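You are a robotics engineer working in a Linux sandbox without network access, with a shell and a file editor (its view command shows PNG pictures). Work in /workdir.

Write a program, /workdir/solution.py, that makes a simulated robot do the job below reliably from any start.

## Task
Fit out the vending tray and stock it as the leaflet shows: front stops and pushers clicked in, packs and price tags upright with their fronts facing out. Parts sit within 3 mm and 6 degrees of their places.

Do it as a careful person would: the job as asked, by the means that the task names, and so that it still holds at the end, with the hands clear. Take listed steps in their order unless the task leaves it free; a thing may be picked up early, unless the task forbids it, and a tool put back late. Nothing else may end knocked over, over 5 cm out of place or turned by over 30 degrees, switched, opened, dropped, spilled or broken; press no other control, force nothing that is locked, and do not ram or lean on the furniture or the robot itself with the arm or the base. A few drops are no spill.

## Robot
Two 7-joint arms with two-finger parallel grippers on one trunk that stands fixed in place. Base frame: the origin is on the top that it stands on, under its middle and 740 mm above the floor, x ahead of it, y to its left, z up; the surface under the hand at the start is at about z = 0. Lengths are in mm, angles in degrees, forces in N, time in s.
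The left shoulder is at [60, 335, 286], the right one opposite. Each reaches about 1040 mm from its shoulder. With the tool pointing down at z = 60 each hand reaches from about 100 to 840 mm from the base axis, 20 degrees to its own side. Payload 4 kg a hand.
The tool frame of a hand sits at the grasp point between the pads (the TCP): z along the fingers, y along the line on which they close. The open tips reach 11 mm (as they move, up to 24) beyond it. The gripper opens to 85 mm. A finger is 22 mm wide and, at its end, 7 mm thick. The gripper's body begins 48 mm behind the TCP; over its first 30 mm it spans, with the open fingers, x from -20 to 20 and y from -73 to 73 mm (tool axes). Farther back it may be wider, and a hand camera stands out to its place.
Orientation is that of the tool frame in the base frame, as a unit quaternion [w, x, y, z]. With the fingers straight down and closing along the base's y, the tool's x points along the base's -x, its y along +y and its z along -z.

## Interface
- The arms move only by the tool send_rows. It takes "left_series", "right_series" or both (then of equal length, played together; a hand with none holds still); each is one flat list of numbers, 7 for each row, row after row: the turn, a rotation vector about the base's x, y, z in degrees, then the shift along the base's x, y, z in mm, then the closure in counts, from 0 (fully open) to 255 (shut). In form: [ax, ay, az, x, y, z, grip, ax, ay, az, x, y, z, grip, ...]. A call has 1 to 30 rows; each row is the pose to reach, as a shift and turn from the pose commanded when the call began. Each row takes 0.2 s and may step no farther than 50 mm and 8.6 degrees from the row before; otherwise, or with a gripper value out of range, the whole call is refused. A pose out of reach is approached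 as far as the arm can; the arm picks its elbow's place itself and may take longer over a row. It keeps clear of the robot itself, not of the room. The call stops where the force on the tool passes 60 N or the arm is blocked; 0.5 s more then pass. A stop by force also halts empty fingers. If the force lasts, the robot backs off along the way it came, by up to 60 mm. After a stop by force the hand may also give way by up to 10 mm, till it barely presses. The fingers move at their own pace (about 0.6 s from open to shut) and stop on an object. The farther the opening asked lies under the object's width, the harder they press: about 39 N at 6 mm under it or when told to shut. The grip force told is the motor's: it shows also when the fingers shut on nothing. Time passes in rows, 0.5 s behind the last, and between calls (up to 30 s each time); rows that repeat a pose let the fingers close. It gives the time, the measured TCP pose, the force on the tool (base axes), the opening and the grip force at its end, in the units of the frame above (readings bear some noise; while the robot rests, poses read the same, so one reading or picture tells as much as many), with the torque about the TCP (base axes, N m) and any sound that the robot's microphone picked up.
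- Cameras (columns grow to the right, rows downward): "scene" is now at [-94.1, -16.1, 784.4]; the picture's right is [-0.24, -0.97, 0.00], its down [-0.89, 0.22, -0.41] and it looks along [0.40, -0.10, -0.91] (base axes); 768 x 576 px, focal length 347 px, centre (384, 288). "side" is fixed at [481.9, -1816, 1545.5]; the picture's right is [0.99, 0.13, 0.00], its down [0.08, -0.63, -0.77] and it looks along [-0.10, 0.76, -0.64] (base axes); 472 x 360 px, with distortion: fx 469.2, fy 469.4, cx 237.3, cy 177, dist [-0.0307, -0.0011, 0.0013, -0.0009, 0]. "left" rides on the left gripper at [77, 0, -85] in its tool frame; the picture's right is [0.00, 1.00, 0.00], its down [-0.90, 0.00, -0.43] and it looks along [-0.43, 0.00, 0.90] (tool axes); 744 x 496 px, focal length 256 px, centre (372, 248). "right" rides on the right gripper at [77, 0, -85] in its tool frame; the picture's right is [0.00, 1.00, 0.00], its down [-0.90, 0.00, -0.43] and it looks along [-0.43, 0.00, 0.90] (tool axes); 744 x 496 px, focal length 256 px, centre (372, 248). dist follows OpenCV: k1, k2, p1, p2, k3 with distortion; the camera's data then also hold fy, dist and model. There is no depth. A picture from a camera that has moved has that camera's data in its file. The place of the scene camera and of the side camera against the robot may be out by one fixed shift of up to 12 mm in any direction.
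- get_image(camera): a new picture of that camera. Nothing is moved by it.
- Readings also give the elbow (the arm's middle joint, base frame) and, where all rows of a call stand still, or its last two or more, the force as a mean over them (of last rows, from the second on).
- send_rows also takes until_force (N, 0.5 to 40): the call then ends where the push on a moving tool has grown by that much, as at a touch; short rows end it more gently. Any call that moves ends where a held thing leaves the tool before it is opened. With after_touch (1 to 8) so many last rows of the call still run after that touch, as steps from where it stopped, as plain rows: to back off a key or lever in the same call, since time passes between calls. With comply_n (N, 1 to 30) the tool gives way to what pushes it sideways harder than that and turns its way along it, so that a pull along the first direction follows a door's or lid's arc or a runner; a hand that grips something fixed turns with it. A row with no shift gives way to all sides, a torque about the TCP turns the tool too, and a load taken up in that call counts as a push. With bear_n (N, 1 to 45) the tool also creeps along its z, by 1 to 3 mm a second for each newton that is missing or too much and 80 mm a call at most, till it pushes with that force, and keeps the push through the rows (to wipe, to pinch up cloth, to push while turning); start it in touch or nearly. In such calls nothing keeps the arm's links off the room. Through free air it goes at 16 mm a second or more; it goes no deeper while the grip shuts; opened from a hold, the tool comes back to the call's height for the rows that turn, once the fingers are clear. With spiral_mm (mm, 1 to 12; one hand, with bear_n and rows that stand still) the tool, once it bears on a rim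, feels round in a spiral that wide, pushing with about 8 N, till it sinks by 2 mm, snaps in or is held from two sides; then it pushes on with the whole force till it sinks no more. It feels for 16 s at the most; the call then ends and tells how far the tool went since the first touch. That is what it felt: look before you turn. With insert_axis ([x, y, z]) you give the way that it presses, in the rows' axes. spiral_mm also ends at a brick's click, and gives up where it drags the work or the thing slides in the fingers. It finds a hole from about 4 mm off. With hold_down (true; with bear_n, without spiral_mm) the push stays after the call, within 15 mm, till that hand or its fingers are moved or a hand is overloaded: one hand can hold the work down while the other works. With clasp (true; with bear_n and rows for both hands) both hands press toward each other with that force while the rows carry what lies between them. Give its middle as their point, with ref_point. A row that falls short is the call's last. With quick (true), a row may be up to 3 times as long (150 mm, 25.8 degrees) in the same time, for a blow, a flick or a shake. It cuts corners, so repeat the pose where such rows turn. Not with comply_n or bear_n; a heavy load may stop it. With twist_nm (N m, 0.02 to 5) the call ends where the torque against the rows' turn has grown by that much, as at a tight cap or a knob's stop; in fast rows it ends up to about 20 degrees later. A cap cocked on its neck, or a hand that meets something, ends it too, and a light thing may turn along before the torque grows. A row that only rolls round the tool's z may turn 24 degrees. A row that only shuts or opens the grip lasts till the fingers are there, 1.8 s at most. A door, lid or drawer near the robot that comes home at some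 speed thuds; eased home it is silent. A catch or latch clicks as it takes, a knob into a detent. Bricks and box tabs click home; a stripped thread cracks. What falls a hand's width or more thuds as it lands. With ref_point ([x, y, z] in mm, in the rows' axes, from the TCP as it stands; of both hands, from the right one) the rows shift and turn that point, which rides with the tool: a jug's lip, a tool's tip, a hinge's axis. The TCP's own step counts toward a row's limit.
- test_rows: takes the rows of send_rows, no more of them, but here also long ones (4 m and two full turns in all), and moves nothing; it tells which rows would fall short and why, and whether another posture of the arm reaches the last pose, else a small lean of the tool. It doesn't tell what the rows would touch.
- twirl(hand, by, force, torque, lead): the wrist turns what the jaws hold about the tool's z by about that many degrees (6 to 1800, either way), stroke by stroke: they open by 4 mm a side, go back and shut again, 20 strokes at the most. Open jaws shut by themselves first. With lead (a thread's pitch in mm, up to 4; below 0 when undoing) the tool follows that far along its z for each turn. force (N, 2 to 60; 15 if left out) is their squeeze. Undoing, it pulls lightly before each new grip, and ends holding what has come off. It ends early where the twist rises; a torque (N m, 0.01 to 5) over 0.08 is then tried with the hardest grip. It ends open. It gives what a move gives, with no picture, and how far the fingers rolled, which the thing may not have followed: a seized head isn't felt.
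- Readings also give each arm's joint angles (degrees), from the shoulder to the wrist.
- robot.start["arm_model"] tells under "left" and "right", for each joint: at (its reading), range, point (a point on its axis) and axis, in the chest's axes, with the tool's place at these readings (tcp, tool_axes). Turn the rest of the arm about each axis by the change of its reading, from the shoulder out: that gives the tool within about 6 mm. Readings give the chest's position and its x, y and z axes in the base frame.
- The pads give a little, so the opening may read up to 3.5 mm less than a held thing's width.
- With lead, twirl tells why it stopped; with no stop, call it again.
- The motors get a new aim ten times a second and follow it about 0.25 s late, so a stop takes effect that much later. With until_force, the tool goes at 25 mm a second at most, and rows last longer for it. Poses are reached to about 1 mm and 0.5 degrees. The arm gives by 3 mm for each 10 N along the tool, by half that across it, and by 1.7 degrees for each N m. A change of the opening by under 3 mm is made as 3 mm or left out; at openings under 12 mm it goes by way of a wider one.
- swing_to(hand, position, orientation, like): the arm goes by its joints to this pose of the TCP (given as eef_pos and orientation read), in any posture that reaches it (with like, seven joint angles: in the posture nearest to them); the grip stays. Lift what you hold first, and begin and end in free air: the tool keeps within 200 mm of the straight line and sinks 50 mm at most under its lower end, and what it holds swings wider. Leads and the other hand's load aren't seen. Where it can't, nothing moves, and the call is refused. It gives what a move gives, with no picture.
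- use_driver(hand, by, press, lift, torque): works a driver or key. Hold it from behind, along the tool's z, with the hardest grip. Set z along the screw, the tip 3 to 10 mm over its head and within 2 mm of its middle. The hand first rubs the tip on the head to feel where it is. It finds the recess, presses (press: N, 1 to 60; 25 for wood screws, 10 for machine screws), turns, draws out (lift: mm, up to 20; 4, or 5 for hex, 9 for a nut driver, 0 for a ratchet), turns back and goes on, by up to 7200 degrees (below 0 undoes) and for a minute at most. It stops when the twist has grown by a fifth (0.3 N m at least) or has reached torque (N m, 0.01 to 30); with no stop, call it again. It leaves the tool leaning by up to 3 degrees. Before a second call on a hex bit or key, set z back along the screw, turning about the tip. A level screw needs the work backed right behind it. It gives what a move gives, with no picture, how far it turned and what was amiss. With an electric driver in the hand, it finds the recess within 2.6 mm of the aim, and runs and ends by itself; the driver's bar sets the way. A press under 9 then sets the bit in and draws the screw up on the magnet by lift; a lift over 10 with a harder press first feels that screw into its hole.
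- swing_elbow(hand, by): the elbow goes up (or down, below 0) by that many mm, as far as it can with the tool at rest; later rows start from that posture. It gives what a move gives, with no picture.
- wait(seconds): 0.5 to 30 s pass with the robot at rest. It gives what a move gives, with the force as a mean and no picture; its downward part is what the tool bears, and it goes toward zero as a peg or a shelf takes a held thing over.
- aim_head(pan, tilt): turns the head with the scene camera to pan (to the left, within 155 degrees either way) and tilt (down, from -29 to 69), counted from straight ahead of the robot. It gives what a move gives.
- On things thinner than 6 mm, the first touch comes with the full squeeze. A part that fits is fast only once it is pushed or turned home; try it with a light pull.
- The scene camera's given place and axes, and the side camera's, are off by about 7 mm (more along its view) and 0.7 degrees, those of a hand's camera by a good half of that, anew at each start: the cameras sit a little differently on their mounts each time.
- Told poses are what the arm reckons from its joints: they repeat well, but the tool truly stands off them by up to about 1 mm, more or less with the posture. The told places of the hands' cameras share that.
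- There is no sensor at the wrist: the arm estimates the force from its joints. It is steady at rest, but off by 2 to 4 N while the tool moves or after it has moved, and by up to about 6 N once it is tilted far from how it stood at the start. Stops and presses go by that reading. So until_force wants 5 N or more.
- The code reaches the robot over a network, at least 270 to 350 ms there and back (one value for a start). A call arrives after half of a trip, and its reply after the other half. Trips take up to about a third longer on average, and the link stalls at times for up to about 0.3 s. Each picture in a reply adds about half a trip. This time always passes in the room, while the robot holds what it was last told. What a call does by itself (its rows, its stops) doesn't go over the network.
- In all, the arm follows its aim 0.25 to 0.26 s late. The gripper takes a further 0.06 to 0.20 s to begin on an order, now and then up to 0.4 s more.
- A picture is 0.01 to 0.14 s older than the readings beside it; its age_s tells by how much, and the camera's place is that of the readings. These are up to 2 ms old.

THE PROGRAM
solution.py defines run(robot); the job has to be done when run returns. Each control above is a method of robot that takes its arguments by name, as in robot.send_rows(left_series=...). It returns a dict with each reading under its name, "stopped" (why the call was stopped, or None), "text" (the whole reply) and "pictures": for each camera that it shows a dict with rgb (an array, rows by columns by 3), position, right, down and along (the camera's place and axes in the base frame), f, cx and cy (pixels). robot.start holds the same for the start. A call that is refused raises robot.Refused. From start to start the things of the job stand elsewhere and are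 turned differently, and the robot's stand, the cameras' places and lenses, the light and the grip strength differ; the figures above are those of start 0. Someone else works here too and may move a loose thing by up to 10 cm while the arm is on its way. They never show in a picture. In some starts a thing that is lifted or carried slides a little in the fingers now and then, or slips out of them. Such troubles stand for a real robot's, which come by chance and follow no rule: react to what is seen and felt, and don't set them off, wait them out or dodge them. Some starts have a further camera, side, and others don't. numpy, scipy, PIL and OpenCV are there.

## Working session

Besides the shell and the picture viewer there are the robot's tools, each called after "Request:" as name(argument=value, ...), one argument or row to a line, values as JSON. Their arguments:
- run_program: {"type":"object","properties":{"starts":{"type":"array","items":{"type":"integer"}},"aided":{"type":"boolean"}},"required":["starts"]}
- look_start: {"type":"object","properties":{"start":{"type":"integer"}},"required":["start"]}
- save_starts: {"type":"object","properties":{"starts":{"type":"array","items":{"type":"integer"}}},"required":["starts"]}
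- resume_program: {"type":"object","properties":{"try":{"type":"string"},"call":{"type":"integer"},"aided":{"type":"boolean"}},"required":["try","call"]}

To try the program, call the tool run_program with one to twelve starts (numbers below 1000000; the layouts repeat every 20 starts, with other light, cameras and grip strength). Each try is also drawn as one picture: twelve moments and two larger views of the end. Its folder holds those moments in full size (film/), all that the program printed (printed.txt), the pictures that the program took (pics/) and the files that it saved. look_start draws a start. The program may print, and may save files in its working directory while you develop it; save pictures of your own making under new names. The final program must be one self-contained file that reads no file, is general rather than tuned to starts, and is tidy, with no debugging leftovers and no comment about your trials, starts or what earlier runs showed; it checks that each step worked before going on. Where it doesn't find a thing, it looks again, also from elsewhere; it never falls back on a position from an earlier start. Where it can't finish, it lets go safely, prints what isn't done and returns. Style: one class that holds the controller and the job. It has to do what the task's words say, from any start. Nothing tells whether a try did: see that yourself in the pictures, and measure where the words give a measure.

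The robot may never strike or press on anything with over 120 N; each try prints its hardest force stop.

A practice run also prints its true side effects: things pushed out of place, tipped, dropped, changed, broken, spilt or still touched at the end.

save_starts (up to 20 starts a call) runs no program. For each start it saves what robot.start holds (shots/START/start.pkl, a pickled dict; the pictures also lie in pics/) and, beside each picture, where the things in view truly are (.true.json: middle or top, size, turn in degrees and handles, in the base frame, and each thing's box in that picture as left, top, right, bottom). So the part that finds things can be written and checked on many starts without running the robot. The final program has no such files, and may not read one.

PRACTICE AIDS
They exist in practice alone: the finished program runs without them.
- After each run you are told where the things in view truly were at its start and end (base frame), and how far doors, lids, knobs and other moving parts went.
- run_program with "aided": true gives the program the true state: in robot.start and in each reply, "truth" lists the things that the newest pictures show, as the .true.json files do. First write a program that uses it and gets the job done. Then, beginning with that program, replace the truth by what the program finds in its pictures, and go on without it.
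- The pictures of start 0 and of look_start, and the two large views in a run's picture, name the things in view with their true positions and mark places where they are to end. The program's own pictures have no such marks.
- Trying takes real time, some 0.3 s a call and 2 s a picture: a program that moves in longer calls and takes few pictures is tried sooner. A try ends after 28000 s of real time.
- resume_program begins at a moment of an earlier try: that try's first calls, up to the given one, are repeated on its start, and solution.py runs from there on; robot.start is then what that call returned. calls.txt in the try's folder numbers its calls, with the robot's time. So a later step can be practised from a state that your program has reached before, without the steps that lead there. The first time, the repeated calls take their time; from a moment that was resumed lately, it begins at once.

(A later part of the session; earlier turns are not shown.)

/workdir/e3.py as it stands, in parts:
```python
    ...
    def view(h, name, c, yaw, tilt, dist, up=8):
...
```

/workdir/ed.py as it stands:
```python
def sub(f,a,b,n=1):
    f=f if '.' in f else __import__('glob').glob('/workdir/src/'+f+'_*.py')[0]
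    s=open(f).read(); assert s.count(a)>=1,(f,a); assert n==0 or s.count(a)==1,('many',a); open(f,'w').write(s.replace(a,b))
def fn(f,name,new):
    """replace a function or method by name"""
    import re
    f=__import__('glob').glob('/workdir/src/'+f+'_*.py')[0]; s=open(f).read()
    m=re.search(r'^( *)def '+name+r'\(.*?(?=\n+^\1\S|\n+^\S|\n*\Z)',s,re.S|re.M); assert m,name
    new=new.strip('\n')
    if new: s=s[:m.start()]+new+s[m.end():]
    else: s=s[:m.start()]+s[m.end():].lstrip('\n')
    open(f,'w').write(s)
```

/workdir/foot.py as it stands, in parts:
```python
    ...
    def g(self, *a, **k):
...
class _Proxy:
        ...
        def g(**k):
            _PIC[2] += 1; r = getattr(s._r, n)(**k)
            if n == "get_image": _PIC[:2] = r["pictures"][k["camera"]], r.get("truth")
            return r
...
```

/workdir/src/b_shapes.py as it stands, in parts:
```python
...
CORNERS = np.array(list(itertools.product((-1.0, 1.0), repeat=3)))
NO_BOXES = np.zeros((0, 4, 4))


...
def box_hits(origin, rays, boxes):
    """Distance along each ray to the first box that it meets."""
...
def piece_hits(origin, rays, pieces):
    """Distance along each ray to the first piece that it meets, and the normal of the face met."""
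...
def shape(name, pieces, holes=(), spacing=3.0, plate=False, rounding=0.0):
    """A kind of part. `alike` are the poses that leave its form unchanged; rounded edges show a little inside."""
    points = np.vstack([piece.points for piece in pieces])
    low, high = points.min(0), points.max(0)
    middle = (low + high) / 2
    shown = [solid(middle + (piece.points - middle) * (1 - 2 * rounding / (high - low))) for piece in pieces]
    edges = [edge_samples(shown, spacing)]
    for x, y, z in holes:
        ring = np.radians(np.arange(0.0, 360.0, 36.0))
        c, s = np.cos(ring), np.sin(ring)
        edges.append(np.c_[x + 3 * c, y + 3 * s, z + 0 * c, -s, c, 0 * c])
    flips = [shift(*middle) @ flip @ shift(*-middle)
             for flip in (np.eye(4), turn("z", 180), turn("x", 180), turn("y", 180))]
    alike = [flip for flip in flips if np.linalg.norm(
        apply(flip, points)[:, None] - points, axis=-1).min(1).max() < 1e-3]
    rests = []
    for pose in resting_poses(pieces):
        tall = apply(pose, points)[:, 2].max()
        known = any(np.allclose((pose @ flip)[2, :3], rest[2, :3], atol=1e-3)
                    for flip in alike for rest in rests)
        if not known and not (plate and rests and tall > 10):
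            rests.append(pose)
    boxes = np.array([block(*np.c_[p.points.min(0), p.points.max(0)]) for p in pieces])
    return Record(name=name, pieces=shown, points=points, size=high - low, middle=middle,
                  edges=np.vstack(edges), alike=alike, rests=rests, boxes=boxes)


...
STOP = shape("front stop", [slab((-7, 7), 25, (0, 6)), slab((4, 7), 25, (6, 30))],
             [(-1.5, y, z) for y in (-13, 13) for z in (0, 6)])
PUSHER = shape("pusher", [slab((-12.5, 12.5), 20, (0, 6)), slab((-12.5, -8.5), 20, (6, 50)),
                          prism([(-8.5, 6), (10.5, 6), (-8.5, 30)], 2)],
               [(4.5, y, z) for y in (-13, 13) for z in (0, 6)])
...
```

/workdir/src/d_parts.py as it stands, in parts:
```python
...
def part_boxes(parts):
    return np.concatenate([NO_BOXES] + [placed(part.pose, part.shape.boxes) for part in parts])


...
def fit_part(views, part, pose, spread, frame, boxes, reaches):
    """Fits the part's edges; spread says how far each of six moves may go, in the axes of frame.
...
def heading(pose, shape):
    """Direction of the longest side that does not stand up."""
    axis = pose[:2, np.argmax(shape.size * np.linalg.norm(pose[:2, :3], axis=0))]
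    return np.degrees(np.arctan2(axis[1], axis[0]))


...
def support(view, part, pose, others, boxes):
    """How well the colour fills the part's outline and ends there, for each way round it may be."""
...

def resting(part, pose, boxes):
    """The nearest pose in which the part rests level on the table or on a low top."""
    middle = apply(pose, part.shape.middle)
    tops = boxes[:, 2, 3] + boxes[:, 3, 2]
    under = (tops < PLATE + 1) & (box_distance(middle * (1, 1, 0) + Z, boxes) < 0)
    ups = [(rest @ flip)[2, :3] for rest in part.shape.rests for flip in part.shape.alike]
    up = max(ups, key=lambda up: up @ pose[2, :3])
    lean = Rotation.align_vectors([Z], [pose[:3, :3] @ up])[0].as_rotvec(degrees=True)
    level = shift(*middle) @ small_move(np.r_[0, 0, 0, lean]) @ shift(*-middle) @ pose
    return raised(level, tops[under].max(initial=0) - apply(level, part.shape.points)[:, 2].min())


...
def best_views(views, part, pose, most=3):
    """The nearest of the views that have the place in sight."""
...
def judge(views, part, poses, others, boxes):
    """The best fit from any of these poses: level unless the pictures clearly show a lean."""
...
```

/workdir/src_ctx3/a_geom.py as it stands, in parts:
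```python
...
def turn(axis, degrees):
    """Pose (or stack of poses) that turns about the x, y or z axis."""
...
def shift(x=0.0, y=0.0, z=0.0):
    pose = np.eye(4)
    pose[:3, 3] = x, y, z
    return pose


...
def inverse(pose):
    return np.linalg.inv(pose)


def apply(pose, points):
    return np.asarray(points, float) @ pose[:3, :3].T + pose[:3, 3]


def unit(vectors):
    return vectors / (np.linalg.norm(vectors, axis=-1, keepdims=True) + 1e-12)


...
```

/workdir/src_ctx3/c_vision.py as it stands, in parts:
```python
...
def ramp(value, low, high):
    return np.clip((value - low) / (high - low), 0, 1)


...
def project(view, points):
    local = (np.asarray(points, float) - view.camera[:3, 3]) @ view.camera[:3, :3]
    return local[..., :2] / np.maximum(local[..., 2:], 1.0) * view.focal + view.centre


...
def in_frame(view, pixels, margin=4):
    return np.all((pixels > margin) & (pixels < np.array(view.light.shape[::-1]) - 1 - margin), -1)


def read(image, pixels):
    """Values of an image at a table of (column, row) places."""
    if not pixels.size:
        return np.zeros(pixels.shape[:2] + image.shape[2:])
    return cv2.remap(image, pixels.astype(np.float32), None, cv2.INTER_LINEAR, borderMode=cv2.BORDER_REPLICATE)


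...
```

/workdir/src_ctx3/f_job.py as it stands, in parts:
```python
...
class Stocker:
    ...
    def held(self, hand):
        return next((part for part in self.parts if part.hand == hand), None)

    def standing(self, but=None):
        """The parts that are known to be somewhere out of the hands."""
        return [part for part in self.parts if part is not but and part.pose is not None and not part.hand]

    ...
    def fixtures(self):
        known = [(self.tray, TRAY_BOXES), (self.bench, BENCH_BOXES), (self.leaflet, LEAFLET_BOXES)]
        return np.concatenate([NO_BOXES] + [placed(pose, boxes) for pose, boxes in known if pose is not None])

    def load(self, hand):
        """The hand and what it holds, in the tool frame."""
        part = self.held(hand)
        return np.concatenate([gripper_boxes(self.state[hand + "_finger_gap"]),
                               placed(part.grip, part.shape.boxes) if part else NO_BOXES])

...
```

View /workdir/pics/a.png

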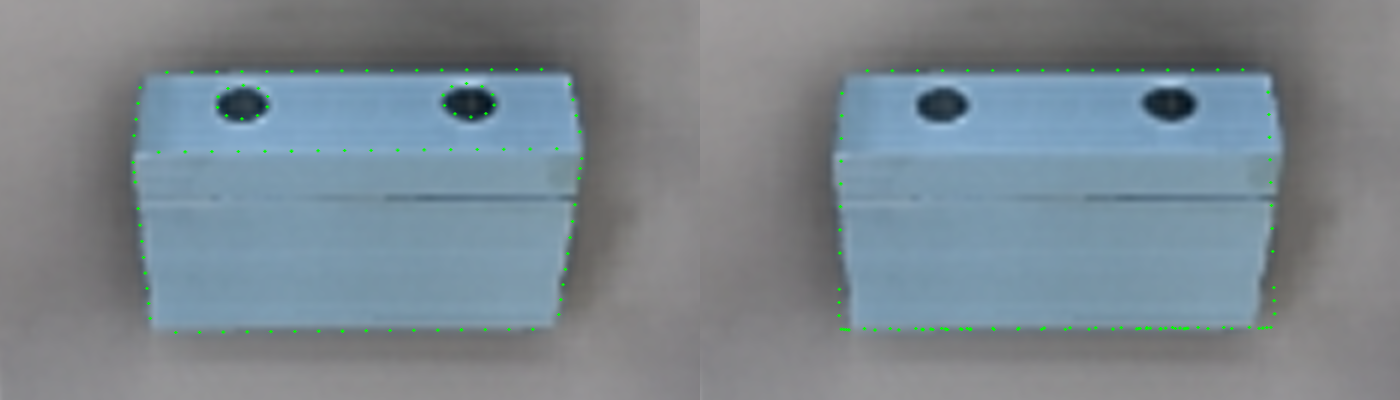

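```bash
cd /workdir && export OMP_NUM_THREADS=1; python3 - <<'E'
from ed import *
sub('b','''        ring = np.radians(np.arange(0.0, 360.0, 36.0))
        c, s = np.cos(ring), np.sin(ring)
        edges.append(np.c_[x + 3 * c, y + 3 * s, z + 0 * c, -s, c, 0 * c])
''','''        edges.append(np.c_[hole + 3 * CIRCLE, np.cross(Z, CIRCLE)])
''')
sub('b','for x, y, z in holes:','for hole in holes:')
sub('b','NO_BOXES = np.zeros((0, 4, 4))\n','CIRCLE = turn("z", np.arange(0, 360, 36))[:, :3, 0]\nNO_BOXES = np.zeros((0, 4, 4))\n')
sub('b','edges=np.vstack(edges), alike=alike','edges=np.vstack(edges), holes=np.array(holes), alike=alike')
sub('d','def resting(part, pose, boxes):','''def hole_marks(view, part, pose, boxes):
    """For each hole that this view should show: from -1 where there is none to 1 where it is plain."""
    eye, marks = view.camera[:3, 3], []
    origin = apply(inverse(pose), eye)
    for hole in part.shape.holes:
        ray, depth = unit(hole - origin)[None], np.linalg.norm(hole - origin)
        pixels = project(view, apply(pose, [hole, *hole + 4.5 * CIRCLE]))
        first = min(piece_hits(origin, ray, part.shape.pieces)[0][0], box_hits(eye, ray @ pose[:3, :3].T, boxes)[0])
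        if abs(ray[0, 2]) > 0.4 and first > depth - 0.7 and in_frame(view, pixels).all():
            light = read(view.light, pixels[None])[0]
            marks.append(2 * ramp(abs(np.log(light[0] / np.median(light[1:]))), 0.0, 0.35) - 1)
    return marks


def resting(part, pose, boxes):''')
fn('d','rate','''
def rate(views, part, pose, spread, others, boxes, reaches):
    """The part fitted from this pose on: its pose, merit, and lead over the other ways round."""
    frame = shift(*pose[:2, 3]) @ turn("z", heading(pose, part.shape))
    things = np.concatenate([boxes, part_boxes(others)])
    pose, own, edges = fit_part(views, part, pose, spread, frame, things, reaches)
    seen = [support(view, part, there, others, boxes) for view, there in zip(views, own)]
    marks = [mark for view, there in zip(views, own)
             for mark in hole_marks(view, part, there, np.concatenate([view.screens, things]))]
    weights = np.array([np.sqrt(one.pixels) * one.share for one in seen]) + 1e-9
    scores, share = np.average([one.scores for one in seen], 0, weights), max(one.share for one in seen)
    scores += [0.02 * ((pose @ flip)[2, 2] - abs(pose[2, 2])) for flip in part.shape.alike]
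    merit = (scores.max() + edges) / 2 + 0.07 * sum(marks) / max(len(marks), 2)
    return Record(pose=pose @ part.shape.alike[np.argmax(scores)], share=share, merit=merit * ramp(share, -0.1, 0.25),
                  lead=np.diff(np.sort(np.r_[-1, scores]))[-1] * weights.sum())
''')
E
cat > t5.py <<'E'
from cf import *
# right vs flipped hypothesis for stops & pushers in close views
rows=[]
for d in sorted(glob.glob('runs/009_*')):
    s=int(d.split('start')[1]); n=None; seen=set()
    for l in open(d+'/log.txt'):
        m=re.match(r'\s*[\d.]+ look (\d+)',l)
        if m: n=int(m[1])
        if ('note blue' in l or 'note orange' in l) and n>13 and n not in seen and n<60:
            seen.add(n); J,v,t=load(9,s,n)
            if J.held('left') or J.held('right'): continue
            for p in J.standing():
                if p.shape in (STOP,PUSHER) and not p.place and best_views([v],p,p.pose) and np.linalg.norm(p.pose[:2,3]-v.camera[:2,3])<130:
                    m=apply(p.pose,p.shape.middle); o=J.standing(p); b=J.fixtures()
                    f=judge([v],p,[p.pose],o,b); g=judge([v],p,[shift(*m)@turn('z',180)@shift(*-m)@p.pose],o,b)
                    print(s,n,p.shape.name[:5],int(p.pose[2,2]<.9),f'{f.merit:.2f} {g.merit:.2f}',np.round(hole_marks(v,p,f.pose,v.screens),1),np.round(hole_marks(v,p,g.pose,v.screens),1),end=' | ')
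    print()
E
python3 t5.py
```

```text
1 14 pushe 0 0.84 0.58 [1.] [-0.9] | 1 14 pushe 0 0.86 0.38 [1. 1.] [-0.5] | 1 22 pushe 0 0.85 0.54 [1.] [0.2 0. ] | 1 26 pushe 0 0.91 0.71 [1.] [1. 0.] | 1 29 front 0 0.99 0.69 [1. 1.] [0.3 0.4] | 1 32 front 0 0.98 0.66 [1. 1.] [-0.5  0.3] | 1 35 pushe 0 0.85 0.23 [] [-0.9 -1. ] | 1 35 front 0 0.91 0.70 [1. 1.] [ 0.3 -0.4] | 1 44 front 0 0.90 0.65 [1. 1.] [ 0.1 -0.1] | 1 47 pushe 0 0.94 0.63 [1. 1.] [ 0.9 -0.3] | 1 50 pushe 0 0.90 0.63 [1. 1.] [-0.   0.8] | 
13 25 pushe 0 0.84 0.37 [1. 1.] [-0.7] | 13 28 front 0 0.98 0.69 [1. 1.] [-0.2 -0.2] | 13 28 front 0 0.92 0.67 [1. 1.] [1. 1.] | 13 28 front 0 0.92 0.63 [1. 1.] [] | 13 31 pushe 0 0.82 0.27 [] [-0.9 -0.9] | 13 31 front 0 0.87 0.31 [] [-0.9 -1. ] | 13 31 front 0 1.00 0.67 [1. 1.] [-0.5  0.3] | 13 35 front 0 0.96 0.72 [1. 1.] [ 0.8 -0.1] | 13 38 pushe 0 0.89 0.46 [1. 1.] [] | 13 38 pushe 0 0.91 0.60 [1. 1.] [0.1 1. ] | 13 42 pushe 0 0.90 0.61 [1. 1.] [0.1 1. ] | 13 46 pushe 1 0.94 0.43 [0.8 0.6] [-0.9 -1. ] | 
2 14 pushe 0 0.94 0.52 [1. 1.] [1.  0.4] | 2 21 pushe 0 0.96 0.54 [1. 1.] [ 1. -0.] | 2 42 front 0 0.85 0.42 [] [-1.  -0.6] | 2 47 front 0 0.93 0.71 [1. 1.] [ 0.3 -0. ] | 2 50 front 0 0.96 0.66 [1. 1.] [-0.8 -0.6] | 2 53 front 1 0.92 0.86 [1. 1.] [] | 2 57 front 1 0.99 0.66 [1. 1.] [] | 
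4 14 front 1 0.97 0.76 [1. 1.] [] | 4 27 pushe 0 0.87 0.24 [] [-1.  -0.9] | 4 27 front 0 0.99 0.78 [1. 1.] [1. 1.] | 4 30 front 1 1.00 0.86 [1. 1.] [] | 4 35 front 1 0.98 0.64 [1. 1.] [] | 4 40 pushe 0 0.97 0.54 [1. 1.] [-0.   0.2] | 4 43 pushe 0 0.98 0.64 [1. 1.] [0.5 0.1] | 
5 14 pushe 0 0.79 0.44 [1. 1.] [] | 5 20 front 1 0.92 0.90 [1.] [] | 5 41 front 0 0.88 0.57 [1. 1.] [-0.4 -0.7] | 5 41 front 1 0.86 0.64 [] [-0.6 -0.9] | 5 50 front 1 0.95 0.64 [1. 1.] [] | 5 50 front 0 0.56 0.55 [-0.5 -0.7] [ 0.  -0.8] | 5 59 front 1 0.96 0.66 [1. 1.] [] | 5 59 front 0 0.87 0.55 [1. 1.] [ 0.1 -1. ] | 
6 24 pushe 0 0.89 0.37 [1. 1.] [-0.4 -1. ] | 6 27 pushe 0 0.80 0.25 [1. 1.] [-0.6 -0.9] | 6 27 front 1 0.92 0.61 [1. 1.] [] | 6 27 front 0 0.98 0.57 [1. 1.] [1. 1.] | 6 33 front 1 0.94 0.60 [] [-0.9 -0.8] | 6 38 pushe 0 0.82 0.30 [1.] [ 0.1 -0.9] | 6 38 front 1 0.94 0.59 [] [-0.9 -0.9] | 
```

```bash
cd /workdir && python3 - <<'E'
import glob,cv2,numpy as np
fs=sorted(glob.glob('shots/*/pics/*side.png')); print(len(fs),[f.split('/')[1] for f in fs])
ims=[cv2.imread(f) for f in fs[:9]]
ims=[cv2.resize(i,(472,360)) for i in ims]
while len(ims)%3: ims.append(ims[0]*0)
cv2.imwrite('pics/a.png',np.vstack([np.hstack(ims[i:i+3]) for i in range(0,len(ims),3)]))
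E
```

```text
10 ['0', '10', '11', '15', '16', '19', '5', '7', '8', '9']
```

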